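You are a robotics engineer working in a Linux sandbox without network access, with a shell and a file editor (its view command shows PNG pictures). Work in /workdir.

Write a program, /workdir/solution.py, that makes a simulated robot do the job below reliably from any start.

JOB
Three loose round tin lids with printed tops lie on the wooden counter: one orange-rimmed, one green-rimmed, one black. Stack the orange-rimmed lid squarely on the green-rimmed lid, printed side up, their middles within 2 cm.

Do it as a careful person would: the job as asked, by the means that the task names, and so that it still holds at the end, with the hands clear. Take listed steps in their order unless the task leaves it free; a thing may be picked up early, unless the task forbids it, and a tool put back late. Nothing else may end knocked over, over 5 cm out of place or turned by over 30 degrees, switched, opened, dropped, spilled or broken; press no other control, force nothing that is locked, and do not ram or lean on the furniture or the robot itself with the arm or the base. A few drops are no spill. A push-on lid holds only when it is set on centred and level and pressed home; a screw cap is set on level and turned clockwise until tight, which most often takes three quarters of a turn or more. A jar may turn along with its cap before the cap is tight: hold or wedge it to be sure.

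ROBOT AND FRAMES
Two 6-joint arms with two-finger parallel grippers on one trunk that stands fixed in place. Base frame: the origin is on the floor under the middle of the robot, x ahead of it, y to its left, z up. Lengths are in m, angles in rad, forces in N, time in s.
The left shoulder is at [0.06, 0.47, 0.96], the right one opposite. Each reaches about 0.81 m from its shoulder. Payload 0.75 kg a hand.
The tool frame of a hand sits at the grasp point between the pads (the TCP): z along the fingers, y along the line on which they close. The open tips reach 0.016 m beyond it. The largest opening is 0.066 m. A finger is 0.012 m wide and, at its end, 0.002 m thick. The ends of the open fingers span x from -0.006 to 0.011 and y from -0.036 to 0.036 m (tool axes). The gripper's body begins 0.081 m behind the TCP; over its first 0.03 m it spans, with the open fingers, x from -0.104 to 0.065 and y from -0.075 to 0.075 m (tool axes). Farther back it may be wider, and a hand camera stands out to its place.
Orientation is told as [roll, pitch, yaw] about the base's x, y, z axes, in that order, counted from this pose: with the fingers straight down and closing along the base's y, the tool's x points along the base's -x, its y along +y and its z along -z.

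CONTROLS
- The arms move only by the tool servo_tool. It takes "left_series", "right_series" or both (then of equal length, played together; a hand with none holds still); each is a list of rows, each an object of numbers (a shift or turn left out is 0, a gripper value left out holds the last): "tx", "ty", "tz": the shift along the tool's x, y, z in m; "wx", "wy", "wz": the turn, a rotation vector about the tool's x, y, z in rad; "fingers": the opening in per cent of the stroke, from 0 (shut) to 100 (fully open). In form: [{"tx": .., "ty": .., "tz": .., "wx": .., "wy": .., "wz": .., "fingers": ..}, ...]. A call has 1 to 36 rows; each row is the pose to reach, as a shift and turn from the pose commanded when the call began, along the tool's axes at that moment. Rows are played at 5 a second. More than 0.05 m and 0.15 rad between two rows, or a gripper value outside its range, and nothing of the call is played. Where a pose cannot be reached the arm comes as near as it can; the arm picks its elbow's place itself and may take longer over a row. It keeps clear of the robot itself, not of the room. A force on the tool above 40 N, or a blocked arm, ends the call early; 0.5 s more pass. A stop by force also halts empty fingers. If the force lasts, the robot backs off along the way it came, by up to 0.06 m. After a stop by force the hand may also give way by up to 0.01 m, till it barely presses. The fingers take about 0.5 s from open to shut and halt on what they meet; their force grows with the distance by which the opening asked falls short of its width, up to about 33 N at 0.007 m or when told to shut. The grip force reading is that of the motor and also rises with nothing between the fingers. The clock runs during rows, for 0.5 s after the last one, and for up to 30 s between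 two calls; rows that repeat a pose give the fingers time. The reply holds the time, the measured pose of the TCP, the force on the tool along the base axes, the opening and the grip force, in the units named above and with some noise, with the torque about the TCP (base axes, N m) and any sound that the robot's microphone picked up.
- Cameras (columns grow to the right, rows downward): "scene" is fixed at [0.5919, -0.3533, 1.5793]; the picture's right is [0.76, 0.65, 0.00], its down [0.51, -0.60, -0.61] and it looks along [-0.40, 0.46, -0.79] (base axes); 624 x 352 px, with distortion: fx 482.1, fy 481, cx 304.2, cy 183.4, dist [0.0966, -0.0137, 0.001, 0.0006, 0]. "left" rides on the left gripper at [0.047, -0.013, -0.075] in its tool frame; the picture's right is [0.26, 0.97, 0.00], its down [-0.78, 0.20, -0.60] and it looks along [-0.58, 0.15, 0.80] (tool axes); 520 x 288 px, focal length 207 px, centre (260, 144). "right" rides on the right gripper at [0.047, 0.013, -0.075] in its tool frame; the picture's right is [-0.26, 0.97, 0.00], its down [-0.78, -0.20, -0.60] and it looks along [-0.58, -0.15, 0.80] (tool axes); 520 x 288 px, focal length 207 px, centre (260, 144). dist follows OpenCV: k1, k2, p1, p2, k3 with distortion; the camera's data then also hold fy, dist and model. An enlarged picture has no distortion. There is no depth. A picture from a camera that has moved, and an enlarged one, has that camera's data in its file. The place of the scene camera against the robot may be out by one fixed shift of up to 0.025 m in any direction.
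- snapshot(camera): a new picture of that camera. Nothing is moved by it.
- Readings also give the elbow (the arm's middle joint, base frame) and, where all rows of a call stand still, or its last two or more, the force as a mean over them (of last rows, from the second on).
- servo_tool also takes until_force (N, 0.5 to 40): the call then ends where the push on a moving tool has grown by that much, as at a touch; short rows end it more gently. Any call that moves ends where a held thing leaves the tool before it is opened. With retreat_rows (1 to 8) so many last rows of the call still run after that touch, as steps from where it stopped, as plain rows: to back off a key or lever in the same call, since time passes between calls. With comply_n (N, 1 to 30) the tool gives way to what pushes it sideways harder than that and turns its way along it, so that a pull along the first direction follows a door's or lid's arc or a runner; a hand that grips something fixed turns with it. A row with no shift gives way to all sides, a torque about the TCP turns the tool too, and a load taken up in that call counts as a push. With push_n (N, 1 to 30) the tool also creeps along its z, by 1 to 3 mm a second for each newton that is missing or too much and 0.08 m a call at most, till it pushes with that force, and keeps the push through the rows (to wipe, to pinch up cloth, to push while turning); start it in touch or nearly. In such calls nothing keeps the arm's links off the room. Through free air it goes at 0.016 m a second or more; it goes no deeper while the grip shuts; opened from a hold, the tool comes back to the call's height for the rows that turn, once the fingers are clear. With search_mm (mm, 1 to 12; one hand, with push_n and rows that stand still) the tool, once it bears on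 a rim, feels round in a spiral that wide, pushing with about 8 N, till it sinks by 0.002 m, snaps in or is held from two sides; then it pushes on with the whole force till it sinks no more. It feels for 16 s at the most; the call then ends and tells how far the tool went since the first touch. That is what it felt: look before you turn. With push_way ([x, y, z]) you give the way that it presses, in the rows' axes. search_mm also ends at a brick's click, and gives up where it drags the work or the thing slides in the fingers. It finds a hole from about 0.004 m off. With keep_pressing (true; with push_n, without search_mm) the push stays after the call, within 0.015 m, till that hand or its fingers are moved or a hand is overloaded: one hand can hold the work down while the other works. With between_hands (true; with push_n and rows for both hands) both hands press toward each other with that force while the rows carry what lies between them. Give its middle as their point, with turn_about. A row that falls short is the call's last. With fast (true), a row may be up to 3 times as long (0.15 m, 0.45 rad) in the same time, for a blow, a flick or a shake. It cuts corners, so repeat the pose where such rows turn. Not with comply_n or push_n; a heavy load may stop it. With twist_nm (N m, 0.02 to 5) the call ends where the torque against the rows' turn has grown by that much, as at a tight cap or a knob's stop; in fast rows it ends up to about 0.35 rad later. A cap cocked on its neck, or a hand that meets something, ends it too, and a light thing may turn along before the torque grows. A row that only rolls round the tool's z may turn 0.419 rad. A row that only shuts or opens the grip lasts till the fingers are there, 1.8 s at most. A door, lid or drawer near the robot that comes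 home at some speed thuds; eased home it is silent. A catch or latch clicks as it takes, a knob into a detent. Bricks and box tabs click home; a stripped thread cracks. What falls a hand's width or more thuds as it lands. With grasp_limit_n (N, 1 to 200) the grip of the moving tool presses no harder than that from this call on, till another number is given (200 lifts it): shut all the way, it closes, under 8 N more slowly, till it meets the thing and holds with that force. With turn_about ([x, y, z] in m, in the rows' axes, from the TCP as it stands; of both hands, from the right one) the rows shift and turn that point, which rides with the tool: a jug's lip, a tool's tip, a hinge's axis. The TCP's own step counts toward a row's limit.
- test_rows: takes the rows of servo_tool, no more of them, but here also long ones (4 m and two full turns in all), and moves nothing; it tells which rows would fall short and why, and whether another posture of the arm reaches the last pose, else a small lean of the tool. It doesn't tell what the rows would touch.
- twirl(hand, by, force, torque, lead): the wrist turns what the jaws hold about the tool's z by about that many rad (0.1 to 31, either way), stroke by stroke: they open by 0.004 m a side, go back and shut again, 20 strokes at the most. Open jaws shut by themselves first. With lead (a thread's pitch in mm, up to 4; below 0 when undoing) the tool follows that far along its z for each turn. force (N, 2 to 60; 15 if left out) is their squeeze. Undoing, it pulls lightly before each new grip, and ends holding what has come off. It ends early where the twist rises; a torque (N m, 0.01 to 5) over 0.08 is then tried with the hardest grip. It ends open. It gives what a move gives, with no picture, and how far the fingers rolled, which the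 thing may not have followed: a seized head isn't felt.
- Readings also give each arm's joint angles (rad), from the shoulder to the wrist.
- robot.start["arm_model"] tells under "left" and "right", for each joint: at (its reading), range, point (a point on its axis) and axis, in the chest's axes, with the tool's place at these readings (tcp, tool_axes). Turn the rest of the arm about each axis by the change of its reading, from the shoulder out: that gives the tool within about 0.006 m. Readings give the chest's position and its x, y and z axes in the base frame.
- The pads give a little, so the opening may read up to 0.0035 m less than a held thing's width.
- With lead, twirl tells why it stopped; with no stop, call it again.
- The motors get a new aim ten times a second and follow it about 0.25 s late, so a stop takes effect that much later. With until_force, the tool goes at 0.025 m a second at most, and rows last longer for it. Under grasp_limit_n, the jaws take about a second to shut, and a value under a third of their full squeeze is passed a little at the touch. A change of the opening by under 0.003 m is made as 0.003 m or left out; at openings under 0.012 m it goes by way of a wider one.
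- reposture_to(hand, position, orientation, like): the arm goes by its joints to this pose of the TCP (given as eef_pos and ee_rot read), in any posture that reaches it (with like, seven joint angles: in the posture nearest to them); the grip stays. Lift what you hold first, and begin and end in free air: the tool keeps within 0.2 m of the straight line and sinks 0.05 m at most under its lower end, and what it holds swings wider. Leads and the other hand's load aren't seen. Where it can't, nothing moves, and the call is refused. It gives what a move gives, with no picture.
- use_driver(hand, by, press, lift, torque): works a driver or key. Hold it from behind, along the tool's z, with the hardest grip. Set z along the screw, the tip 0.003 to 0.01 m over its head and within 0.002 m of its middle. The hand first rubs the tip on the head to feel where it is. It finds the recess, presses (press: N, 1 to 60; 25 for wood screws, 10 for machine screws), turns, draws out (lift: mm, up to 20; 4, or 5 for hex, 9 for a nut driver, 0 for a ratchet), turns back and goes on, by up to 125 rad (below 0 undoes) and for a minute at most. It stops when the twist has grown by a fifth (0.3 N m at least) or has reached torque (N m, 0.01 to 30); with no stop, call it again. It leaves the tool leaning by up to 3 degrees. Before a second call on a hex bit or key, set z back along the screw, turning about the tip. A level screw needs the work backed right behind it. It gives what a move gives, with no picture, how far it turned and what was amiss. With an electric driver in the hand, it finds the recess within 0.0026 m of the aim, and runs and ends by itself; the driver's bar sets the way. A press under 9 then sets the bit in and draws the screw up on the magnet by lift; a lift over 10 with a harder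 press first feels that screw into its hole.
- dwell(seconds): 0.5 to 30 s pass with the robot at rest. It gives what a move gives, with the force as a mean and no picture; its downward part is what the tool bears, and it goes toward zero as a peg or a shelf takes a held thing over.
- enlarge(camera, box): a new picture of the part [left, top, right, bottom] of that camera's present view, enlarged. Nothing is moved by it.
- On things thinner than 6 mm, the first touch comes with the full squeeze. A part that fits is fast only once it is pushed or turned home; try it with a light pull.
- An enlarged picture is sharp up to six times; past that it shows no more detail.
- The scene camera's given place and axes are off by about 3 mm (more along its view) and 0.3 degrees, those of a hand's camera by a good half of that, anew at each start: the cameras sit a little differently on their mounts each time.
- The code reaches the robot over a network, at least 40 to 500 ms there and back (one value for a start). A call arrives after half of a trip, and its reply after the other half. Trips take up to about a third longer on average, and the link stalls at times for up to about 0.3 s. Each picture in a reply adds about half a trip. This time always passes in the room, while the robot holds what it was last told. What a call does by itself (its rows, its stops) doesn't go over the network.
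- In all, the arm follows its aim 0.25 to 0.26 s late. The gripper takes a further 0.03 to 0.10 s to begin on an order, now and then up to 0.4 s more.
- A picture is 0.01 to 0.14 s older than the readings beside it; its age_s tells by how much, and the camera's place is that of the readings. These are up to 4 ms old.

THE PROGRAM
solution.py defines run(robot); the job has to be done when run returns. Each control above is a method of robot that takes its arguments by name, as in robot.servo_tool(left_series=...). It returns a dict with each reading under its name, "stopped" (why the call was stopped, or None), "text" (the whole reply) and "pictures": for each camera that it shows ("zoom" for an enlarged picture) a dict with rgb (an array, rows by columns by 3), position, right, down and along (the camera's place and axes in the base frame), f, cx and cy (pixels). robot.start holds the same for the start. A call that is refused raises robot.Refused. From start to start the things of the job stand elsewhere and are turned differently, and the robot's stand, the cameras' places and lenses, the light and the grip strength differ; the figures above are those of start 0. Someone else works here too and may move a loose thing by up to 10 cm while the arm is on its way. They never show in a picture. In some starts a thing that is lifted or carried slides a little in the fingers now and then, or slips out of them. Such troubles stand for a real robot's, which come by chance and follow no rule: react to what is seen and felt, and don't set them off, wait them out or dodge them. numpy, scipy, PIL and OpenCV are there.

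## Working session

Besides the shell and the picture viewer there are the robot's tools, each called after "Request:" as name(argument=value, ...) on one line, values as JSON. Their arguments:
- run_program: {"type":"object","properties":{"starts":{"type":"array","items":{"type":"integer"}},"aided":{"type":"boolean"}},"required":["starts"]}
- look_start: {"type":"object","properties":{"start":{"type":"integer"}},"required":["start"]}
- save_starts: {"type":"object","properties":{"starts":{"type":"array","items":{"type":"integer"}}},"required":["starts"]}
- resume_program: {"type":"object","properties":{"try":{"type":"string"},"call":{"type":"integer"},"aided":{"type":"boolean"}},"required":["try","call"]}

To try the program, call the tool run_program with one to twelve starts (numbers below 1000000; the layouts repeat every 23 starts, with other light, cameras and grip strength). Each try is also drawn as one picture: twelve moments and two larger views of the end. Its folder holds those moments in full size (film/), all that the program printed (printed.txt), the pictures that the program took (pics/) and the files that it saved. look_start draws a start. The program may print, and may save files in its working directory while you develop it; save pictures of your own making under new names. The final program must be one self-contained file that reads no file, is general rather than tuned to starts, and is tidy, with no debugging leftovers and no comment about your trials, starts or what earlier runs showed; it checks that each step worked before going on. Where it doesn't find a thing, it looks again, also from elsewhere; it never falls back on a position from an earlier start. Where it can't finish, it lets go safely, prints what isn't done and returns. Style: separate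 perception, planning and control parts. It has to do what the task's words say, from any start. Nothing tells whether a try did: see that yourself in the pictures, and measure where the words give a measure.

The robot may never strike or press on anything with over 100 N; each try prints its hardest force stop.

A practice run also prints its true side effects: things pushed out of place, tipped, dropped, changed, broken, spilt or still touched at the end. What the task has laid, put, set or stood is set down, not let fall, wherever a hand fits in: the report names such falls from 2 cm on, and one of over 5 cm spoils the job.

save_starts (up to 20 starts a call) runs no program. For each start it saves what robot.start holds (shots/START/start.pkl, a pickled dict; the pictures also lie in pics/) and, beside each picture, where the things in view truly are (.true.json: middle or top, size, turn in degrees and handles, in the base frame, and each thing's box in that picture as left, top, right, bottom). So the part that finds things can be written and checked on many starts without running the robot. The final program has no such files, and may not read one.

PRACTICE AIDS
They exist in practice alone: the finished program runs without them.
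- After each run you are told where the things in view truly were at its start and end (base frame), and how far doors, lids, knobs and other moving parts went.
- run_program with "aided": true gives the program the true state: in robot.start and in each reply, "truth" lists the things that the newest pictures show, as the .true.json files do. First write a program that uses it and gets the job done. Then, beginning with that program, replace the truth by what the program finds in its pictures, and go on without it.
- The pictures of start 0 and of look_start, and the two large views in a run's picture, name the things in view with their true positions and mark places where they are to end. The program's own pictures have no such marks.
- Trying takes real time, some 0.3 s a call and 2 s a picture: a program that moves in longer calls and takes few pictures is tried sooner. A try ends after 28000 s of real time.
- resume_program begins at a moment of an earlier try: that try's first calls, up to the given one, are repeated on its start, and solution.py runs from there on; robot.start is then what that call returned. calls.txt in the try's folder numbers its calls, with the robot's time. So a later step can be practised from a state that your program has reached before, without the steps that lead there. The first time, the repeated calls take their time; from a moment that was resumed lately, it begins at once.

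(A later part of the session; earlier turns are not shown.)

```bash
cd /workdir && cat dev/main.py
```

```text
"""Stack the orange-rimmed tin lid on the green-rimmed one.

The scene camera finds the lids roughly. From there on the hand's own camera guides the hand: it
measures each lid against the fingertips, and the hand's true tilt against the level lids.
Lengths are in m, angles in rad.
"""
from dataclasses import dataclass, replace

import cv2
import numpy as np
from scipy.ndimage import gaussian_filter1d, map_coordinates
from scipy.spatial.transform import Rotation

# ----------------------------------------------------------------------------------------------
# Geometry
# ----------------------------------------------------------------------------------------------

UP = np.array([0.0, 0.0, 1.0])
FINGERS_DOWN = np.diag([-1.0, 1.0, -1.0])
ANGLES = np.linspace(0, 2 * np.pi, 96, endpoint=False)
CIRCLE = np.column_stack([np.cos(ANGLES), np.sin(ANGLES), np.zeros_like(ANGLES)])

LID_RADIUS = 0.0295
LID_HEIGHT = 0.009
LID_CHAMFER = 0.001
PRINT_RADIUS = 0.0251

FULL_OPENING = 0.066
# Outline of a fingertip as the hand camera sees it (tool axes, y counted from the pad's face).
FINGER_OUTLINE = np.array([[0.0120, 0.0132, -0.004], [0.0092, 0.0, 0.016],
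                           [-0.0010, 0.0, 0.016], [-0.0081, 0.0018, -0.004]])
# Midway between those corners of the two fingertips that are lowest when the hand leans outward.
TIP = FINGER_OUTLINE[1]


def unit(vectors):
    return vectors / np.maximum(np.linalg.norm(vectors, axis=-1, keepdims=True), 1e-12)


def turn(rotvec):
    return Rotation.from_rotvec(rotvec).as_matrix()


def rotvec_of(matrix):
    return Rotation.from_matrix(matrix).as_rotvec()


def angle_between(a, b):
    return np.arctan2(np.linalg.norm(np.cross(a, b)), a @ b)


def swing(a, b):
    """The least rotation that takes direction a to direction b."""
    return turn(unit(np.cross(a, b)) * angle_between(a, b))


def level_direction(heading):
    return np.array([np.cos(heading), np.sin(heading), 0.0])


@dataclass
class Pose:
    position: np.ndarray
    rotation: np.ndarray

    def __matmul__(self, other):
        return Pose(self.place(other.position), self.rotation @ other.rotation)

    def inverse(self):
        return Pose(-self.rotation.T @ self.position, self.rotation.T)

    def place(self, points):
        return self.position + points @ self.rotation.T

    def shifted(self, shift):
        return Pose(self.position + shift, self.rotation)


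@dataclass
class Lid:
    top: np.ndarray         # middle of the printed face
    normal: np.ndarray      # out of the printed face
    support: float = 0.0    # share of its visible contours that the picture confirms

    @property
    def bottom(self):
        return self.top - LID_HEIGHT * self.normal

    @property
    def pose(self):
        return Pose(self.top, swing(UP, self.normal))

    def carried_by(self, pose):
        return replace(self, top=pose.place(self.top), normal=pose.rotation @ self.normal)

    def hull(self, margin=0.0):
        rim = CIRCLE * (LID_RADIUS + margin)
        return self.pose.place(np.vstack([rim + margin * UP, rim - (LID_HEIGHT + margin) * UP]))


def finger_outline(sign, opening):
    return (FINGER_OUTLINE + [0.0, opening / 2, 0.0]) * [1, sign, 1]


# ----------------------------------------------------------------------------------------------
# Perception
# ----------------------------------------------------------------------------------------------

# Channel and sign of the outward step at the edge of the print, and at the lid's outline.
EDGES = {"orange": (("hue", -1), ("hue", 1)), "green": (("blue", -1), ("hue", -1))}
MAP_CELL = 0.002
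SURE_SUPPORT = 0.65
SURFACE_LEVELS = np.arange(0.76, 1.07, 0.04)
WORK_AREA = np.array([[0.1, -0.8], [0.95, 0.8]])


@dataclass
class Lens:
    pose: Pose              # columns of its rotation: right, down, along
    focal: np.ndarray
    middle: np.ndarray
    size: np.ndarray
    distortion: np.ndarray

    @classmethod
    def of(cls, picture):
        u, _, vt = np.linalg.svd(np.column_stack([picture[k] for k in ("right", "down", "along")]))
        return cls(Pose(np.array(picture["position"], float), u @ vt),
                   np.array([picture["f"], picture.get("fy", picture["f"])]),
                   np.array([picture["cx"], picture["cy"]]) - 0.5,
                   np.array(picture["rgb"].shape[1::-1]),
                   np.array(picture.get("dist", np.zeros(5))))

    @property
    def eye(self):
        return self.pose.position

    def project(self, points):
        local = (points - self.eye) @ self.pose.rotation
        flat = np.clip(local[..., :2] / np.maximum(local[..., 2:], 1e-3), -50, 50)
        if self.distortion.any():
            k1, k2, p1, p2, k3 = self.distortion
            x, y = np.moveaxis(np.clip(flat, -1.5, 1.5), -1, 0)
            r2 = x * x + y * y
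            gain = 1 + r2 * (k1 + r2 * (k2 + r2 * k3))
            flat = np.stack([x * gain + 2 * p1 * x * y + p2 * (r2 + 2 * x * x),
                             y * gain + 2 * p2 * x * y + p1 * (r2 + 2 * y * y)], -1)
        return flat * self.focal + self.middle

    def shows(self, point):
        return bool((np.abs(self.project(point) / self.size - 0.5) < 0.55).all())

    def pixels_per_metre(self, point):
        return self.focal[0] / max((point - self.eye) @ self.pose.rotation[:, 2], 0.03)

    def box_around(self, points):
        """A box of the picture's shape that holds the points, as far as the picture does."""
        pixels = np.clip(self.project(points), 0, self.size)
        low, high = pixels.min(0), pixels.max(0)
        half = self.size / 2 * np.clip(((high - low) / self.size).max(), 1 / 6, 0.9)
        centre = np.clip((low + high) / 2, half, self.size - half)
        return [int(round(value)) for value in np.r_[centre - half, centre + half]]


class View:
    """A picture, its lens, and the part of it that no known thing hides."""

    def __init__(self, lens, rgb):
        self.lens = lens
        self.smooth = cv2.GaussianBlur(np.asarray(rgb, np.float32), (0, 0), 0.6)
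        red, green, blue = cv2.split(np.log(self.smooth + 8.0))
        self.channels = {"hue": green - red, "yellow": green - blue, "blue": blue, "light": green}
        self.free = np.ones(red.shape, np.uint8)

    def hide(self, points):
        hull = cv2.convexHull(self.lens.project(points).round().astype(np.int32))
        cv2.fillConvexPoly(self.free, hull, 0)

    def sees(self, pixels):
        return map_coordinates(self.free, [pixels[..., 1], pixels[..., 0]], order=0) > 0

    def sample(self, image, pixels):
        return map_coordinates(image, [pixels[..., 1], pixels[..., 0]], order=1, mode="nearest")

    def contour(self, points, tangents):
        """Pixels of a contour in space, and the picture's normals to it."""
        pixels = self.lens.project(points)
        along = unit(self.lens.project(points + 1e-4 * tangents) - pixels)
        return pixels, np.column_stack([-along[:, 1], along[:, 0]])

    def find_edges(self, image, pixels, normals, reach):
        """Place and steepness of the best rise of the image along each normal."""
        steps = np.arange(-reach - 1.5, reach + 1.51, 0.5)
        profiles = self.sample(image, pixels[:, None] + steps[:, None] * normals[:, None])
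        slope = 2 * gaussian_filter1d(profiles, 1.2, axis=1, order=1, mode="nearest")
        inner = slope[:, 1:-1]
        peaks = (inner >= slope[:, :-2]) & (inner > slope[:, 2:])
        merit = np.where(peaks, inner * np.exp(-0.5 * (steps[1:-1] / reach) ** 2), 0)
        best = merit.argmax(1) + 1
        a, b, c = (slope[np.arange(len(pixels)), best + k] for k in (-1, 0, 1))
        offset = steps[best] + 0.25 * np.clip((a - c) / np.minimum(a - 2 * b + c, -1e-9), -1, 1)
        return pixels + offset[:, None] * normals, np.where(merit.max(1) > 0, b, 0)


def robust_fit(misses, x, usable, reach, prior):
    """Gauss-Newton steps that shrink misses(x) (pixels) and prior @ x, discounting outliers."""
    for _ in range(4):
        miss = misses(x)
        jacobian = np.column_stack([misses(x + step) - miss for step in 1e-5 * np.eye(len(x))]) / 1e-5
        weight = usable / np.sqrt(1 + (4 * miss / reach) ** 2) / (0.75 * reach)
        x = x - np.linalg.lstsq(np.vstack([jacobian * weight[:, None], prior]),
                                np.r_[miss * weight, prior @ x], rcond=None)[0]
    return x


def lid_contours(eye):
    """The edge of the print and the outline seen from eye, all in the lid's own axes."""
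    section = np.array([[LID_RADIUS - LID_CHAMFER, 0], [LID_RADIUS, -LID_CHAMFER],
                        [LID_RADIUS, -LID_HEIGHT]])
    across_view = np.column_stack([np.full(len(CIRCLE), eye[2]), LID_RADIUS - CIRCLE @ eye])
    radius, level = section[(across_view @ section.T).argmax(1)].T
    return np.vstack([CIRCLE * PRINT_RADIUS, CIRCLE * radius[:, None] + np.outer(level, UP)])


def fit_lid(view, colour, guess, tilt_sd, height_sd):
    """Fit the lid's model to the edges near the guess; None if too little of it shows."""
    lens, start = view.lens, guess.pose
    tangents = np.tile(np.cross(UP, CIRCLE), (2, 1))
    halves = np.split(np.arange(len(tangents)), 2)
    prior = np.diag([0, 0, 1 / height_sd, 1 / tilt_sd, 1 / tilt_sd])

    def pose_of(x):
        return start @ Pose(x[:3], turn([x[3], x[4], 0]))

    def misses(x):
        return ((lens.project(pose_of(x).place(model)) - found) * normals).sum(1)

    x = np.zeros(5)
    for metres in (0.006, 0.004, 0.002, 0.001, 0.0005):
        pose = pose_of(x)
        scale = lens.pixels_per_metre(pose.position)
        reach = max(2.0, metres * scale)
        model = lid_contours(pose.inverse().place(lens.eye))
        pixels, normals = view.contour(pose.place(model), tangents @ pose.rotation.T)
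        found, steepness = pixels.copy(), np.zeros(len(model))
        for half, (channel, sign) in zip(halves, EDGES[colour]):
            found[half], steepness[half] = view.find_edges(
                sign * view.channels[channel], pixels[half], normals[half], reach)
        visible = view.sees(pixels + 2 * normals) & view.sees(pixels - 2 * normals)
        usable = visible & (steepness > 0.008) & view.sees(found)
        if usable.sum() < 16:
            return None
        x = robust_fit(misses, x, usable, reach, prior)
        if np.abs(x[3:]).max() > 1.0 or np.linalg.norm(x[:3]) > 0.1:
            return None
    if colour == "orange":      # its foot hardly stands out from its own shadow on the wood
        visible &= model[:, 2] > -LID_HEIGHT / 2
    confirmed = visible & usable & (np.abs(misses(x)) < max(0.8, 0.0004 * scale))
    pose = pose_of(x)
    return Lid(pose.position, pose.rotation[:, 2], confirmed.sum() / max(visible.sum(), 28))


def has_rim_colour(view, colour, lid):
    ring = CIRCLE * (PRINT_RADIUS + LID_RADIUS - LID_CHAMFER) / 2
    facing = CIRCLE @ lid.pose.inverse().place(view.lens.eye) > LID_RADIUS
    wall = CIRCLE[facing] * LID_RADIUS - LID_HEIGHT / 2 * UP
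    pixels = view.lens.project(lid.pose.place(np.vstack([ring, wall])))
    pixels = pixels[view.sees(pixels)]
    if len(pixels) < 8:
        return False
    hue, yellow = (np.median(view.sample(view.channels[name], pixels)) for name in ("hue", "yellow"))
    if colour == "orange":
        return hue < -0.12 and yellow > 0.25
    return hue > -0.08 and yellow > 0.05


def level_grid(area, level):
    xs, ys = (np.arange(low, high, MAP_CELL) for low, high in area.T)
    return np.stack([*np.meshgrid(xs, ys, indexing="ij"), np.full((len(xs), len(ys)), level)], -1)


def ring_response(view, colour, grid):
    """How much each place of a level grid looks like the middle of that lid's top."""
    away = unit(grid[..., :2] - view.lens.eye[:2])
    scale = view.lens.focal[0] / np.linalg.norm(grid.mean((0, 1)) - view.lens.eye)

    def edge_field(edge, drop):
        channel, sign = edge
        pixels = view.lens.project(grid - drop * UP).astype(np.float32)
        smooth = cv2.GaussianBlur(view.channels[channel], (0, 0), max(0.3, 0.4 * MAP_CELL * scale))
        flat = cv2.remap(smooth, pixels, None, cv2.INTER_LINEAR, borderMode=cv2.BORDER_REPLICATE)
        seen = cv2.remap(view.free, pixels, None, cv2.INTER_NEAREST)
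        slope = np.stack(np.gradient(flat), -1) * seen[..., None]
        return sign * slope / (np.linalg.norm(slope, axis=-1, keepdims=True) + 0.03)

    def votes(field, radius):
        span = np.arange(-18, 19) * MAP_CELL
        offsets = np.stack(np.meshgrid(span, span, indexing="ij"), -1)
        band = np.exp(-0.5 * ((np.linalg.norm(offsets, axis=-1) - radius) / (0.6 * MAP_CELL)) ** 2)
        kernel = unit(offsets) * (band / band.sum())[..., None]
        return sum(cv2.filter2D(field[..., k].astype(np.float32), -1, kernel[..., k],
                                borderType=cv2.BORDER_CONSTANT) for k in (0, 1))

    print_edge, outline_edge = EDGES[colour]
    far, near = edge_field(outline_edge, 0.0), edge_field(outline_edge, LID_HEIGHT)
    outline = far * ((far * away).sum(-1) > 0)[..., None] + near * ((near * away).sum(-1) < 0)[..., None]
    return votes(outline, LID_RADIUS) + votes(edge_field(print_edge, 0.0), PRINT_RADIUS)


def lid_candidates(view, colour, area, levels, count):
    """The likeliest places of a level lid, best first, one for each line of sight."""
    eye, peaks = view.lens.eye, []
    for level in levels[levels < eye[2] - 0.03]:
        grid = level_grid(area, level)
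        response = ring_response(view, colour, grid)
        crest = (response == cv2.dilate(response, np.ones((11, 11)))) & (response > 0.15)
        peaks += zip(response[crest], grid[crest])
    chosen = []
    for _, top in sorted(peaks, key=lambda peak: -peak[0]):
        sight = unit(top - eye)
        if all(np.linalg.norm(np.cross(lid.top - eye, sight)) > LID_RADIUS / 2 for lid in chosen):
            chosen.append(Lid(top, UP))
        if len(chosen) == count:
            break
    return chosen


def square_around(point, half):
    return point[:2] + np.array([[-half], [half]])


def measure_lid(view, colour, guess, tilt_sd, height_sd):
    """The lid at or within a few centimetres of the guess, or None."""
    def seeds():
        yield guess
        levels = guess.top[2] + min(height_sd, 0.008) * np.array([-1, 0, 1])
        for lid in lid_candidates(view, colour, square_around(guess.top, 0.07), levels, 3):
            yield replace(lid, normal=guess.normal)

    best = None
    for seed in seeds():
        lid = fit_lid(view, colour, seed, tilt_sd, height_sd)
        if lid and lid.support > (best.support if best else SURE_SUPPORT) and has_rim_colour(view, colour, lid):
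            best = lid
        if best and best.support > 0.8:
            break
    return best


def fit_mount_shift(view, tool):
    """How far the hand camera sits from its given place (tool axes), told by the open fingertips."""
    shares = np.linspace(0.25, 0.75, 10)[:, None]
    points, tangents = [], []
    for sign in (1, -1):
        corners = finger_outline(sign, FULL_OPENING)
< truncated lines 357-588 >
..., rotation)
        if chain.stretch(pose) < MAX_STRETCH + 0.005 and angle_between(rotation[:, 2], -UP) < LEANS[-1] + 0.05:
            return pose
    return None


def lookout_poses(chain):
    """High poses from which a hand's camera sweeps the space ahead of its shoulder."""
    inward = -np.sign(chain.shoulder[1])
    for heading in inward * np.radians([45, 15, -15]):
        position = chain.shoulder + 0.42 * level_direction(heading) + 0.16 * UP
        yield Pose(position, Grip(None, heading, np.radians(10)).rotation())


# ----------------------------------------------------------------------------------------------
# Control
# ----------------------------------------------------------------------------------------------

ROW_TIME = 0.2
TRAVEL_SPEED, CARRY_SPEED, FINE_SPEED = 0.12, 0.06, 0.02
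GRIP_FORCE = 20
# Friction holds a joint until its aim has moved back by at least this much.
JOINT_PLAY = np.array([0.002, 0.020, 0.012, 0.004, 0.010, 0.006])
ATTEMPTS = 8
WELL_CENTRED = 0.007
# Stations on the way to the lid: standoff (back, up), and the miss allowed there (ahead, left, up).
APPROACH = [((0.025, 0.045), (0.010, 0.010, 0.010)), ((0.011, 0.020), (0.005, 0.003, 0.005)),
            ((0.005, 0.009), (0.004, 0.0015, 0.004)), ((0.0, 0.0), (0.003, 0.003, 0.0018))]


class Setback(Exception):
    """A step did not work out."""


class Arm:
    """Moves one arm by its readings, making up for the friction of its joints."""

    def __init__(self, robot, side):
        self.robot, self.side = robot, side
        self.chain = Chain(robot.start, side)
        self.joints = np.zeros(6)
        self.ways = np.zeros(6)
        self.tilt_error = np.eye(3)
        self._take_reply(robot.start)
        self.aim = self.reading

    @property
    def tool(self):
        return Pose(self.reading.position, self.tilt_error @ self.reading.rotation)

    def _take_reply(self, reply):
        rotation = Rotation.from_euler("xyz", reply[f"{self.side}_ee_rot"]).as_matrix() @ FINGERS_DOWN
        self.reading = Pose(np.array(reply[f"{self.side}_eef_pos"]), rotation)
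        self.joints = self.chain.solve(self.reading, self.joints)
        self.opening = reply[f"{self.side}_width"]

    def _servo(self, rows, **options):
        try:
            reply = self.robot.servo_tool(**{f"{self.side}_series": rows}, **options)
        except self.robot.Refused as refusal:
            raise Setback(f"a move was refused ({refusal})") from refusal
        self._take_reply(reply)
        if reply["stopped"]:
            self.aim, self.ways = self.reading, np.zeros(6)
            raise Setback(f"the {self.side} arm was stopped ({reply['stopped']})")

    def _glide(self, goal, speed):
        """One call toward the goal, along a straight line."""
        start = self.reading
        shift, twist = goal.position - start.position, rotvec_of(goal.rotation @ start.rotation.T)
        needed = 1.5 * max(np.linalg.norm(shift) / (speed * ROW_TIME), np.linalg.norm(twist) / 0.08, 1)
        count = min(int(np.ceil(needed)), 35)
        progress = np.linspace(0, 1, count + 1)[1:]
        joints = turning_point = self.joints
        bias = self.chain.solve(self.aim, joints) - joints - self.ways * JOINT_PLAY / 2
        rows, origin, ways = [], self.aim.inverse(), self.ways
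        for share in progress ** 2 * (3 - 2 * progress) * min(count / needed, 1):
            waypoint = Pose(start.position + share * shift, turn(share * twist) @ start.rotation)
            joints = self.chain.solve(waypoint, joints)
            going = np.abs(joints - turning_point) > 0.0012
            ways = np.where(going, np.sign(joints - turning_point), ways)
            turning_point = np.where(going, joints, turning_point)
            aim = self.chain.forward(joints + bias + ways * JOINT_PLAY / 2)[0]
            row = origin @ aim
            values = np.r_[row.position, rotvec_of(row.rotation)].tolist()
            rows.append(dict(zip(("tx", "ty", "tz", "wx", "wy", "wz"), values)))
        self._servo(rows + rows[-1:])
        self.aim, self.ways = aim, ways

    def move(self, goal, speed, tolerance=0.005, tries=4):
        """Bring the tool to the goal; tells how far off it stays."""
        goal = Pose(goal.position, self.tilt_error.T @ goal.rotation)
        for _ in range(tries):
            self._glide(goal, speed)
            miss = np.linalg.norm(goal.position - self.reading.position)
            if miss < tolerance:
                break
        return miss

    def open(self):
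        self._servo([{"fingers": 100}] * 3)

    def shut(self):
        self._servo([{"fingers": 0}] * 4, grasp_limit_n=GRIP_FORCE)

    def park(self):
        place = self.chain.shoulder * [1, 0.85, 1] + [0.22, 0.0, 0.18]
        self.move(Pose(place, FINGERS_DOWN), TRAVEL_SPEED, tolerance=0.03)


class Job:
    """Looks, picks and sets down, and starts over until it sees the lids stacked."""

    def __init__(self, robot):
        self.arms = {side: Arm(robot, side) for side in ("left", "right")}
        self.cameras = {side: HandCamera(robot, arm) for side, arm in self.arms.items()}
        self.scene = Camera(robot, "scene")
        self.lids = {}                      # as last seen, by colour
        self.lost = {"orange", "green"}
        self.grip = None
        self.failed_grips = []
        self.held = None                    # the orange lid in the tool's axes, while it is held
        self.low = False                    # whether the working hand is down among the lids

    @property
    def arm(self):
        return self.arms[self.grip.side]

    @property
    def camera(self):
        return self.cameras[self.grip.side]

    def run(self):
        for attempts_left in range(ATTEMPTS, -1, -1):
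            try:
                self.inspect()
                if is_stacked(self.lids["orange"], self.lids["green"], WELL_CENTRED):
                    print("Done: the orange lid lies squarely on the green one.")
                    break
                if attempts_left:
                    self.pick_up()
                    self.set_on_green()
            except Setback as setback:
                print(f"Setback: {setback}.")
            self.let_go()
        else:
            print("Not done: the orange lid is not stacked squarely on the green one.")

    def note(self, *args):
        pass

    # Looking

    def viewpoints(self):
        """Cameras to search with; the arms are moved between them."""
        yield self.scene
        for arm in self.arms.values():
            arm.park()
        yield self.scene
        for side, arm in self.arms.items():
            for pose in lookout_poses(arm.chain):
                arm.move(pose, TRAVEL_SPEED, tolerance=0.03)
                yield self.cameras[side]
            arm.park()

    def find_lost_lids(self):
        for camera in self.viewpoints():
            orange = camera.search("orange", self.lids.get("orange"))
            green = "green" in self.lost and camera.search("green", self.lids.get("green"), behind=orange)
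            for colour, lid in (("orange", orange), ("green", green)):
                if lid and colour in self.lost:
                    self.lids[colour] = lid if camera.levelled else replace(lid, normal=UP)
                    self.lost.remove(colour)
            if not self.lost:
                return
        raise Setback(f"found no {' and no '.join(sorted(self.lost))} lid")

    def plan(self, clutter=np.empty((0, 3))):
        chains = {side: arm.chain for side, arm in self.arms.items()}
        grip = plan_grip(chains, self.lids["orange"], self.lids["green"], clutter, self.failed_grips)
        if not grip:
            raise Setback("no arm reaches both lids")
        return grip

    def hover(self, colour):
        """Bring the working hand to where it has a good view of that lid, the other one out of its way."""
        lid = replace(self.lids[colour], normal=UP)
        for arm in self.arms.values():
            if arm is not self.arm and np.linalg.norm(lid.top - arm.reading.position) < 0.45:
                arm.park()
        facing = replace(self.grip, heading=self.arm.chain.heading_to(lid.top))
        self.arm.move(facing.pose(lid, LOOK_STANDOFF), TRAVEL_SPEED, tolerance=0.015)

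    def spot(self, colour, behind=None):
        """Measure a lid with the working hand's camera, from here or from over its last place."""
        lid = self.camera.search(colour, self.lids[colour], behind)
        if not lid and not behind:
            self.lost.add(colour)
            raise Setback(f"the {colour} lid is no longer where it was")
        if not lid:
            self.hover(colour)
            lid = self.camera.search(colour, self.lids[colour], behind)
        if not lid:
            self.lost.add(colour)
            raise Setback(f"the {colour} lid is no longer where it was")
        return lid

    def inspect(self):
        """Measure both lids with the hand that is to do the work, and choose its grip."""
        if self.lost:
            self.find_lost_lids()
        grip = self.plan()
        for _ in range(2):
            self.grip = grip
            self.hover("orange")
            self.camera.calibrate()
            orange = self.lids["orange"] = self.camera.level_by(self.spot("orange"))
            clutter = clutter_around(self.camera.whole(), orange)
            self.lids["green"] = self.spot("green", behind=orange)
            self.note("inspect", orange.bottom - self.lids["green"].top)
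            grip = self.plan(clutter)
            if grip.side == self.grip.side:
                self.grip = grip
                return

    # Picking up

    def pick_up(self):
        arm, grip = self.arm, self.grip
        arm.move(grip.pose(self.lids["orange"], LOOK_STANDOFF), TRAVEL_SPEED, tolerance=0.015)
        self.low = True
        for standoff, allowed in APPROACH:
            self.approach(standoff, np.array(allowed))
        self.held = self.lids["orange"].carried_by(arm.tool.inverse())
        arm.shut()
        self.check_hold()
        rise = self.lids["green"].top[2] + CARRY_GAP - self.lids["orange"].bottom[2]
        arm.move(arm.tool.shifted(rise * UP), CARRY_SPEED)
        self.look_under_hand()

    def approach(self, standoff, allowed):
        """Steer the open fingers to a station on the way to the orange lid, by sight."""
        arm, grip, lid = self.arm, self.grip, self.lids["orange"]
        goal = grip.pose(lid, standoff)
        for _ in range(5):
            arm.move(goal, CARRY_SPEED if standoff[1] > 0.03 else FINE_SPEED, tries=1)
            seen = measure_lid(self.camera.close_up([lid]), "orange", lid, tilt_sd=0.1, height_sd=0.02)
            if not seen or np.linalg.norm(seen.top - lid.top) > 0.02:
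                raise Setback("the orange lid has moved")
            lid = self.lids["orange"] = self.camera.level_by(seen)
            axes = grip.axes(lid)
            miss = (grip.pose(lid, standoff).place(TIP) - arm.tool.place(TIP)) @ axes
            self.note("approach", standoff, miss)
            if (np.abs(miss) < allowed).all():
                return
            goal = arm.tool.shifted(axes @ np.where(np.abs(miss) > allowed / 2, miss, 0))
        self.failed_grips.append(grip)
        raise Setback("the fingers did not get beside the orange lid")

    def is_holding(self):
        return bool(self.held) and 2 * LID_RADIUS - 0.012 < self.arm.opening < 2 * LID_RADIUS + 0.003

    def check_hold(self):
        if not self.is_holding():
            raise Setback("the orange lid is not in the fingers")

    # Setting down

    def look_under_hand(self):
        """Measure the held lid anew, and the green one if it is near where it was."""
        self.check_hold()
        green, expected = self.lids["green"], self.held.carried_by(self.arm.tool)
        view = self.camera.close_up([expected, green], margin=0.008)
        orange = measure_lid(view, "orange", expected, tilt_sd=0.3, height_sd=0.02)
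        if not orange:
            raise Setback("the held lid can't be made out")
        self.held = orange.carried_by(self.arm.tool.inverse())
        view.hide(orange.hull(0.0005))
        return orange, measure_lid(view, "green", replace(green, normal=UP), tilt_sd=0.02, height_sd=0.004)

    def carry(self, target, gap, speed, **options):
        pose = setting_pose(self.arm.chain, self.grip, self.held, target, gap)
        if not pose:
            raise Setback("this grip does not reach the green lid")
        return self.arm.move(pose, speed, **options)

    def find_green_again(self, orange):
        green = self.camera.search("green", self.lids["green"], behind=orange)
        if not green:
            self.lost.add("green")
            raise Setback("the green lid is no longer where it was")
        return green

    def set_on_green(self):
        stations = [(CARRY_GAP, 0.006, CARRY_SPEED), (0.008, 0.003, FINE_SPEED)]
        station = 0
        for _ in range(14):
            gap, allowed, speed = stations[station]
            self.carry(self.lids["green"], gap, speed, tries=1)
            orange, green = self.look_under_hand()
            green = green or self.find_green_again(orange)
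            moved = np.linalg.norm(green.top - self.lids["green"].top) > 0.015
            self.lids["green"] = green
            miss = orange.bottom - green.top - gap * UP
            self.note("set", gap, miss, self.held.bottom, self.held.normal)
            if moved:
                station = 0
            elif np.linalg.norm(miss[:2]) < allowed and abs(miss[2]) < 0.007:
                station += 1
                if station == len(stations):
                    return self.lower_onto(green)
        raise Setback("the held lid did not get over the green one")

    def lower_onto(self, support):
        self.carry(support, -0.0015, FINE_SPEED, tolerance=0.003, tries=2)
        self.note("down", self.held.carried_by(self.arm.tool).bottom - support.top)

    def let_go(self):
        """Set down what the hand still holds, open it and take it clear of the lids."""
        if not self.low:
            return
        arm = self.arm
        if self.is_holding():
            height = self.held.carried_by(arm.tool).bottom[2] - self.lids["green"].top[2]
            if height > 0.004:
                origin = Lid(self.lids["orange"].bottom, UP)
                self.carry(origin, LID_HEIGHT + CARRY_GAP, CARRY_SPEED)
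                self.lower_onto(origin)
        if self.held:
            top = self.held.carried_by(arm.tool).top
            self.lids["orange"] = Lid(np.r_[top[:2], min(top[2], self.lids["green"].top[2] + LID_HEIGHT)], UP)
        self.held = None
        arm.open()
        back = -unit(arm.tool.rotation[:, 2] * [1, 1, 0])
        arm.move(arm.tool.shifted(0.008 * back + 0.02 * UP), FINE_SPEED)
        arm.move(arm.tool.shifted(0.06 * back + 0.075 * UP), CARRY_SPEED, tolerance=0.015)
        self.low = False


def run(robot):
    Job(robot).run()
```

```bash
cd /workdir && cat dev/tail.py && ls runs && cat runs/006_start2/trace.txt | cut -c1-220
```

```text
# ---- development logging ----
import pickle as _pk
np.set_printoptions(precision=1, suppress=True, linewidth=200)
_LOG = []; _OUT = []; _J = []
def _say(*a): _OUT.append(' '.join(str(x) for x in a))
def _mm(x): return np.round(np.array(x) * 1000, 1) if isinstance(x, (np.ndarray, tuple, float)) else x
Job.note = lambda self, *a: _say('  NOTE', *[_mm(x) for x in a])
_g = Arm._glide
def _glide(self, goal, speed):
    a = self.reading.position; q0 = self.joints.copy(); l0 = self.chain.solve(self.aim, q0) - q0; w0 = self.ways.copy()
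    _g(self, goal, speed)
    _J.append((self.side, q0, self.joints.copy(), self.chain.solve(goal, q0), l0, self.chain.solve(self.aim, self.joints) - self.joints, w0, self.ways.copy(), speed))
    _say('   glide', self.side[0], 'by', _mm(goal.position - a), 'miss', _mm(self.reading.position - goal.position), 'deg', np.degrees(rotvec_of(self.reading.rotation @ goal.rotation.T)), 'F', self._F)
Arm._glide = _glide
_t = Arm._take_reply
def _take(self, r):
    _t(self, r); self._F = r[self.side + '_force']
    if r.get('stopped'): _say('STOPPED', r['stopped'])
    if getattr(self, '_w', None) is None or abs(self._w - self.opening) > 0.0007: _say('   width', self.side[0], self.opening, r[self.side + '_grip_force'], 't', r['t'])
    self._w = self.opening
Arm._take_reply = _take
_m = measure_lid
def measure_lid(view, colour, guess, *a, **k):
    r = _m(view, colour, guess, *a, **k)
    _LOG.append((view.lens.__dict__ | {'pose': view.lens.pose.__dict__}, view.smooth.astype(np.uint8), view.free.copy(), colour, guess.__dict__, a, k, r and r.__dict__))
    _say('   measure', len(_LOG) - 1, colour, r and (f'top {_mm(r.top)} d {_mm(r.top - guess.top)} tilt {np.degrees(r.normal[:2])} sup {r.support:.2f}'))
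    return r
_f = fit_mount_shift
def fit_mount_shift(*a):
    r = _f(*a); _say('   mount', _mm(r)); return r
_p = plan_grip
def plan_grip(ch, s, t, c, f):
    r = _p(ch, s, t, c, f); _say('  PLAN', r and (r.side, round(np.degrees(r.heading - ch[r.side].heading_to(s.top))), round(np.degrees(r.lean)), round(ch[r.side].stretch(r.pose(s)), 3)), 'clutter', len(c)); return r
_print = print
def print(*a):
    _say('PRINT', *a); _print(*a)
_run = run
def run(robot):
    try:
        _run(robot)
    finally:
        open('trace.txt', 'w').write('\n'.join(_OUT) + '\n')
        _pk.dump(_LOG, open('log.pkl', 'wb')); _pk.dump(_J, open('joints.pkl', 'wb'))
003_start0
004_start1
004_start2
004_start22
004_start5
004_start6
004_start9
005_start0
006_start1
006_start13
006_start2
006_start3
006_start5
006_start6
006_start8
006_start9
   width l 0.066 0.1 t 0.0
   width r 0.066 0.1 t 0.0
   measure 0 orange top [ 513.7 -110.8  926.4] d [-24.3 -24.8 -33.6] tilt [-0.9 -0.5] sup 0.90
   measure 1 green None
   measure 2 green None
   measure 3 green None
   glide l by [ -5.2 345.7  81.6] miss [ 0.5  2.  -1.7] deg [-0.8  0.6 -0.3] F [9.6, -4.2, 5.8]
   glide r by [  -5.  -189.1   11.3] miss [ 0.  -1.8 -0.6] deg [ 0.4  0.4 -0. ] F [9.4, 4.1, 6.2]
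   measure 4 orange top [ 512.9 -111.6  925.1] d [-0.8 -0.8 -1.3] tilt [-0.8 -0.5] sup 0.95
   measure 5 green None
   measure 6 green None
   measure 7 green None
   glide l by [  76.5 -228.5  -18.3] miss [-1.8 -2.6  3. ] deg [-0.4 -0.8  0.4] F [-12.4, 11.6, -11.2]
   measure 8 orange top [515.  -99.1 897. ] d [  1.3  11.6 -29.4] tilt [ 1.5 -1.4] sup 0.98
   measure 9 green None
   measure 10 green None
   measure 11 green None
   glide l by [110.5 190.9  -3. ] miss [-1.1 -2.1 -3.4] deg [-0.3  1.  -0.4] F [-15.4, 3.5, -11.6]
   measure 12 orange None
   measure 13 orange None
   measure 14 orange None
   measure 15 green None
   measure 16 green None
   measure 17 green None
   glide l by [  1.1 219.5   3.4] miss [-0.5  0.3 -4.2] deg [-0.4  0.4  0.1] F [-15.3, -4.3, -11.6]
   measure 18 green None
   measure 19 green None
   measure 20 green None
   glide l by [-185.2 -179.5   24.2] miss [0.8 4.1 4.7] deg [ 0.  -1.1  0.4] F [10.4, -2.0, 7.8]
   glide r by [ 77.  228.3 -19.4] miss [-1.7  4.2  0.1] deg [-0.2 -0.3  0. ] F [-10.4, -10.9, -9.5]
   measure 21 orange top [ 499.  -108.8  899.9] d [-14.7   1.9 -26.5] tilt [ 4.1 -1.7] sup 0.96
   measure 22 green top [ 429.9 -190.7  901.5] d [  7.9  -0.7 -18.5] tilt [ 4.  -1.5] sup 0.91
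  PLAN ('right', 0, 30, np.float64(0.82)) clutter 0
   glide r by [ 94.9   7.6 -83.1] miss [-0.7 -0.9  0.9] deg [0.1 0.2 0.1] F [0.0, 2.2, 6.3]
   mount [-2.4 -1.7  1. ]
   measure 23 orange top [ 513.3 -113.7  905.2] d [ -0.4  -2.9 -21.1] tilt [ 3.8 -1.8] sup 0.91
   measure 24 green None
   measure 25 green None
   measure 26 green None
   glide r by [-84.1 -77.5 -25.8] miss [-0.1 -0.  -3.3] deg [-0.2 -0.2  0.1] F [10.8, 8.6, 2.5]
   measure 27 green top [ 453.  -195.6  908. ] d [23.1 -4.9  6.5] tilt [-0.5 -0.2] sup 0.89
  NOTE inspect [68.9 77.7 -8.7]
  PLAN ('right', 0, 30, np.float64(0.822)) clutter 0
   glide r by [92.3 72.5 10.1] miss [-1.3 -0.7  1.6] deg [ 0.   0.3 -0.2] F [-11.7, -8.6, -5.3]
   glide r by [ 45.   34.1 -56.6] miss [0.2 1.8 0.1] deg [-0.   0.1 -0.2] F [-13.8, -9.5, -2.5]
   measure 28 orange top [ 522.9 -117.2  908. ] d [ 1.   0.6 -0.3] tilt [-0.2 -0.2] sup 0.95
  NOTE approach [25. 45.] [-0.2 -1.5 -0.5]
   glide r by [ 11.8   7.1 -25.5] miss [-0.9  0.5  0.1] deg [ 0.3 -0.   0.2] F [-11.7, -8.0, 0.6]
   measure 29 orange top [ 523.5 -117.5  907.6] d [ 0.7 -0.  -0.2] tilt [-0.3  0. ] sup 0.92
  NOTE approach [11. 20.] [ 0.8 -1.5 -0.4]
   glide r by [  6.2   3.1 -11.4] miss [ 0.4 -0.3 -0.5] deg [-0.   0.2 -0.1] F [-13.8, -10.3, -0.2]
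   measure 30 orange top [ 523.3 -117.7  907.4] d [ 0.  -0.3 -0.1] tilt [ 0.  -0.1] sup 0.94
  NOTE approach [5. 9.] [-0.2  0.2  0.4]
   glide r by [ 3.6  3.  -8.6] miss [1.  0.5 2.8] deg [ 0.4 -0.7 -0. ] F [-5.2, -4.4, 3.2]
   measure 31 orange top [ 523.7 -118.1  907.6] d [ 0.4 -0.3  0.1] tilt [-0.1  0. ] sup 0.96
  NOTE approach [0. 0.] [-1.2 -0.2 -2.7]
   glide r by [ 0.   0.  -2.7] miss [-0.5 -0.3 -1.1] deg [-0.1  0.1  0. ] F [0.5, 1.3, 8.5]
   measure 32 orange top [ 523.8 -118.   907.4] d [ 0.2  0.1 -0.2] tilt [0.2 0.1] sup 0.96
  NOTE approach [0. 0.] [-0.4 -0.3  0.9]
   width r 0.0577 19.6 t 94.7
   glide r by [ 0.   0.  31.6] miss [ -1.   -0.9 -12.9] deg [-1.1  1.4  0.1] F [-0.4, -0.2, -9.5]
   glide r by [ 1.   0.9 12.9] miss [ 1.6 -0.5 -0.6] deg [ 0.  -0.  -0.5] F [17.8, 13.7, 1.0]
   measure 33 orange top [ 525.4 -118.3  938.5] d [-0.2 -0.   0. ] tilt [-0.4 -0. ] sup 0.95
   measure 34 green None
   glide r by [-72.3 -77.3   0.5] miss [-0.7 -0.   3.8] deg [ 0.1 -0.7  0.6] F [13.2, 9.2, -0.9]
   measure 35 orange top [ 452.3 -195.4  942.8] d [-0.1  0.1 -0. ] tilt [-0.5 -0.3] sup 0.99
   measure 36 green top [ 453.8 -196.3  907.3] d [ 0.8 -0.8 -0.7] tilt [ 0.3 -0. ] sup 0.81
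  NOTE set 22.0 [-1.4  0.9  4.5] [ 9.1 -0.  16.7] [-509.2   -2.1 -860.6]
   glide r by [  1.6  -0.8 -18.5] miss [-0.5 -0.6  7. ] deg [ 0.7 -0.7 -0.2] F [0.6, 2.3, 6.5]
   measure 37 orange top [ 453.5 -196.8  931.2] d [ 0.1 -0.  -0.1] tilt [-0.7 -0.5] sup 0.98
   measure 38 green top [ 453.6 -197.2  907.1] d [-0.3 -0.9 -0.1] tilt [0.3 0.2] sup 0.87
  NOTE set 8.0 [0.1 0.5 7.1] [ 9.2 -0.1 16.7] [-511.1    1.4 -859.5]
   glide r by [ 0.2 -0.3 -7.1] miss [-0.8  0.2 -1.5] deg [-0.1  0.1 -0.2] F [-3.7, -1.6, 3.3]
   measure 39 orange top [ 452.8 -197.   922.7] d [-0.  -0.   0.1] tilt [-0.  0.] sup 0.98
   measure 40 green top [ 453.6 -196.8  906.4] d [ 0.   0.4 -0.8] tilt [ 0.1 -0.1] sup 0.95
  NOTE set 8.0 [-0.8 -0.2 -0.7] [ 9.2 -0.1 16.7] [-510.3    1.7 -860. ]
   glide r by [ 0.8  0.2 -8.8] miss [0.8 0.1 2.6] deg [-0.1 -0.1 -0.1] F [1.3, 2.9, 7.0]
  NOTE down [0.8 0.1 1.1]
   width r 0.066 0.0 t 112.9
   glide r by [-6.6 -4.6 20. ] miss [-1.7 -0.8 -7.3] deg [-0.4  0.9  0.1] F [8.1, 6.4, -4.9]
   glide r by [1.7 0.8 7.3] miss [1.5 0.3 1.2] deg [ 0.1 -0.1 -0.1] F [2.1, 1.4, -5.2]
   glide r by [-49.3 -34.2  75. ] miss [-0.3 -0.5  1.6] deg [ 0.2 -0.1  0.1] F [10.7, 7.5, -0.1]
  PLAN ('right', 0, 30, np.float64(0.666)) clutter 0
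   glide r by [-11.3  -6.8   3.6] miss [ 0.6 -0.6  0.7] deg [-0.2 -0.3 -0.2] F [11.3, 6.7, 0.9]
   measure 41 orange top [ 452.6 -194.6  916.8] d [-1.8  2.2  1.4] tilt [-0.4 -0.4] sup 0.93
   measure 42 green top [ 452.4 -194.9  905.5] d [-1.2  1.9 -0.9] tilt [ 0.1 -0.3] sup 0.95
  NOTE inspect [-0.6 -0.4  1.6]
  PLAN ('right', 0, 30, np.float64(0.665)) clutter 22
PRINT Done: the orange lid lies squarely on the green one.
```

```bash
cd /workdir && sed -n 320,560p dev/main.py
```

```text
        sight = unit(top - eye)
        if all(np.linalg.norm(np.cross(lid.top - eye, sight)) > LID_RADIUS / 2 for lid in chosen):
            chosen.append(Lid(top, UP))
        if len(chosen) == count:
            break
    return chosen


def square_around(point, half):
    return point[:2] + np.array([[-half], [half]])


def measure_lid(view, colour, guess, tilt_sd, height_sd):
    """The lid at or within a few centimetres of the guess, or None."""
    def seeds():
        yield guess
        levels = guess.top[2] + min(height_sd, 0.008) * np.array([-1, 0, 1])
        for lid in lid_candidates(view, colour, square_around(guess.top, 0.07), levels, 3):
            yield replace(lid, normal=guess.normal)

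    best = None
    for seed in seeds():
        lid = fit_lid(view, colour, seed, tilt_sd, height_sd)
        if lid and lid.support > (best.support if best else SURE_SUPPORT) and has_rim_colour(view, colour, lid):
            best = lid
        if best and best.support > 0.8:
            break
    return best


def fit_mount_shift(view, tool):
    """How far the hand camera sits from its given place (tool axes), told by the open fingertips."""
    shares = np.linspace(0.25, 0.75, 10)[:, None]
    points, tangents = [], []
    for sign in (1, -1):
        corners = finger_outline(sign, FULL_OPENING)
        for a, b in zip(corners, corners[1:]):
            points.append(a + shares * (b - a))
            tangents.append(np.tile(sign * unit(b - a), (len(shares), 1)))
    points, tangents = np.vstack(points), np.vstack(tangents) @ tool.rotation.T

    def misses(shift):
        return ((view.lens.project(tool.place(points - shift)) - found) * normals).sum(1)

    shift = np.zeros(3)
    for reach in (10, 6, 3, 2):
        pixels, normals = view.contour(tool.place(points - shift), tangents)
        found, steepness = view.find_edges(view.smooth[..., 1], pixels, normals, reach)
        shift = robust_fit(misses, shift, steepness > 3, reach, np.eye(3) / 0.005)
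    confirmed = (steepness > 3) & (np.abs(misses(shift)) < 0.6)
    return shift if confirmed.mean() > 0.6 else None


def clutter_around(view, lid):
    """Points of the counter around a lid where the picture shows something else than wood."""
    points = level_grid(square_around(lid.top, 0.07), lid.bottom[2])[::2, ::2].reshape(-1, 3)
    view.hide(lid.hull(0.002))
    pixels = view.lens.project(points)
    seen = view.sees(pixels)
    if not seen.any():
        return points[seen]
    hue, yellow = (view.sample(view.channels[name], pixels[seen]) for name in ("hue", "yellow"))
    return points[seen][(hue > np.median(hue) + 0.12) | (yellow < 0.4 * np.median(yellow))]


class Camera:
    """Takes pictures and finds lids in them."""

    def __init__(self, robot, name):
        self.robot, self.name = robot, name
        self.given = Lens.of(robot.start["pictures"][name])
        self.levelled = True

    def lens(self):
        return self.given

    def view_of(self, picture):
        return View(Lens.of(picture), picture["rgb"])

    def whole(self):
        return self.view_of(self.robot.snapshot(camera=self.name)["pictures"][self.name])

    def close_up(self, lids, margin=0.012):
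        box = self.lens().box_around(np.vstack([lid.hull(margin) for lid in lids]))
        return self.view_of(self.robot.enlarge(camera=self.name, box=box)["pictures"]["zoom"])

    def search(self, colour, near=None, behind=None):
        """Look for a lid where it was last seen, then all around; behind is a lid that may hide it."""
        def masked(view):
            if behind:
                view.hide(behind.hull(0.0005))
            return view

        def guesses():
            area, levels = WORK_AREA, SURFACE_LEVELS
            if near:
                if self.lens().shows(near.top):
                    yield near
                area, levels = square_around(near.top, 0.25), near.top[2] + np.linspace(-0.03, 0.03, 5)
            yield from lid_candidates(masked(self.whole()), colour, area, levels, 3)

        for guess in guesses():
            view = masked(self.close_up([guess], margin=0.02))
            lid = measure_lid(view, colour, guess, self.tilt_sd(colour), height_sd=0.02)
            if lid and angle_between(lid.normal, UP) < 0.5:
                return lid
        return None

    def tilt_sd(self, colour):
        """How far off level a lid may look. The orange one may be leaning on another."""
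        return 0.1 if colour == "orange" or not self.levelled else 0.02


class HandCamera(Camera):
    """The camera of one hand. It gives places in that arm's readings, set level by the lids."""

    def __init__(self, robot, arm):
        super().__init__(robot, arm.side)
        self.arm = arm
        self.mount = arm.reading.inverse() @ self.given.pose
        self.calibrated = self.levelled = False

    def lens(self):
        return replace(self.given, pose=self.arm.tool @ self.mount)

    def view_of(self, picture):
        view = View(replace(Lens.of(picture), pose=self.lens().pose), picture["rgb"])
        for sign in (1, -1):
            back, near, far, inner = finger_outline(sign, self.arm.opening - 0.002)
            finger = np.array([near + 3.5 * (back - near), near, far, far + 3.5 * (inner - far)])
            view.hide(self.arm.tool.place(np.vstack([finger + [0.001, 0, 0.001], finger - [0.001, 0, 0]])))
        return view

    def calibrate(self):
        if not self.calibrated:
            shift = fit_mount_shift(self.whole(), self.arm.tool)
            if shift is not None:
                self.mount, self.calibrated = self.mount.shifted(shift), True

    def level_by(self, lid):
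        """Correct the hand's tilt by a lid that lies flat; gives the lid as it then appears."""
        if self.levelled and angle_between(lid.normal, UP) > np.radians(4):
            return lid
        self.levelled = True
        before = self.arm.tool
        self.arm.tilt_error = swing(lid.normal, UP) @ self.arm.tilt_error
        return lid.carried_by(self.arm.tool @ before.inverse())


# ----------------------------------------------------------------------------------------------
# Planning
# ----------------------------------------------------------------------------------------------

TIP_HEIGHT = 0.0015     # of the fingertips over the lid's underside
TIP_SETBACK = 0.001     # of the fingertips short of the lid's middle
CARRY_GAP = 0.022       # between the carried lid and the top of a lying one
LOOK_STANDOFF = (0.08, 0.10)
LEANS = np.radians([30, 33, 36, 39, 42, 45, 48])
MAX_STRETCH = 0.99


class Chain:
    """Kinematics of one arm."""

    def __init__(self, start, side):
        model = start["arm_model"][side]
        chest = Pose(np.array(start["chest position"]), np.array(start["chest axes"]).T)
        moving = [k for k, (low, high) in enumerate(model["range"]) if high > low]
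        self.points = chest.place(np.array(model["point"])[moving])
        self.axes = unit(np.array(model["axis"])[moving] @ chest.rotation.T)
        self.tool = chest @ Pose(np.array(model["tcp"]), turn(rotvec_of(np.array(model["tool_axes"]).T)))
        self.shoulder, elbow, _, wrist = self.points[1:5]
        self.length = np.linalg.norm(elbow - self.shoulder) + np.linalg.norm(wrist - elbow)
        self.wrist = self.tool.inverse().place(wrist)

    def forward(self, joints):
        """The tool's pose and Jacobian; joint angles are counted from the model's."""
        moved, points, axes = Pose(np.zeros(3), np.eye(3)), [], []
        for point, axis, angle in zip(self.points, self.axes, joints):
            points.append(moved.place(point))
            axes.append(moved.rotation @ axis)
            rotation = turn(axis * angle)
            moved = moved @ Pose(point - rotation @ point, rotation)
        tool = moved @ self.tool
        return tool, np.vstack([np.cross(axes, tool.position - points).T, np.transpose(axes)])

    def solve(self, goal, joints):
        for _ in range(40):
            tool, jacobian = self.forward(joints)
            miss = np.r_[goal.position - tool.position, rotvec_of(goal.rotation @ tool.rotation.T)]
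            if np.abs(miss).max() < 1e-5:
                break
            joints = joints + np.linalg.solve(jacobian.T @ jacobian + 1e-3 * np.eye(6), jacobian.T @ miss)
        return joints

    def stretch(self, pose):
        """The share of the arm's full length that a pose takes."""
        return np.linalg.norm(pose.place(self.wrist) - self.shoulder) / self.length

    def heading_to(self, point):
        return np.arctan2(point[1] - self.shoulder[1], point[0] - self.shoulder[0])


@dataclass
class Grip:
    """How a hand takes a lid: it leans outward along the heading, with a finger at either side."""
    side: str
    heading: float
    lean: float

    def rotation(self, normal=UP):
        leaning = Rotation.from_euler("yz", [-self.lean, self.heading]).as_matrix()
        return swing(UP, normal) @ leaning @ FINGERS_DOWN

    def axes(self, lid):
        """Columns: ahead, to the left and up, in the lid's plane."""
        return lid.pose.rotation @ turn(self.heading * UP)

    def pose(self, lid, standoff=(0.0, 0.0)):
        """The tool's pose at the lid, or so far back from it and over it."""
        back, up = standoff
        tip = lid.bottom + self.axes(lid) @ [-TIP_SETBACK - back, 0.0, TIP_HEIGHT + up]
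        rotation = self.rotation(lid.normal)
        return Pose(tip - rotation @ TIP, rotation)


def lid_on(lid, gap=0.0):
    return Lid(lid.top + (LID_HEIGHT + gap) * UP, UP)


def is_stacked(orange, green, allowed):
    offset = orange.bottom - green.top
    return (np.linalg.norm(offset[:2]) < allowed and abs(offset[2]) < LID_HEIGHT / 2
            and angle_between(orange.normal, green.normal) < np.radians(5))


def points_under_fingers(grip, lid, clutter):
    ahead, left, _ = ((clutter - lid.bottom) @ grip.axes(lid)).T
    return np.sum((ahead > -0.022) & (ahead < 0.012) & (np.abs(left) < 0.046))
```

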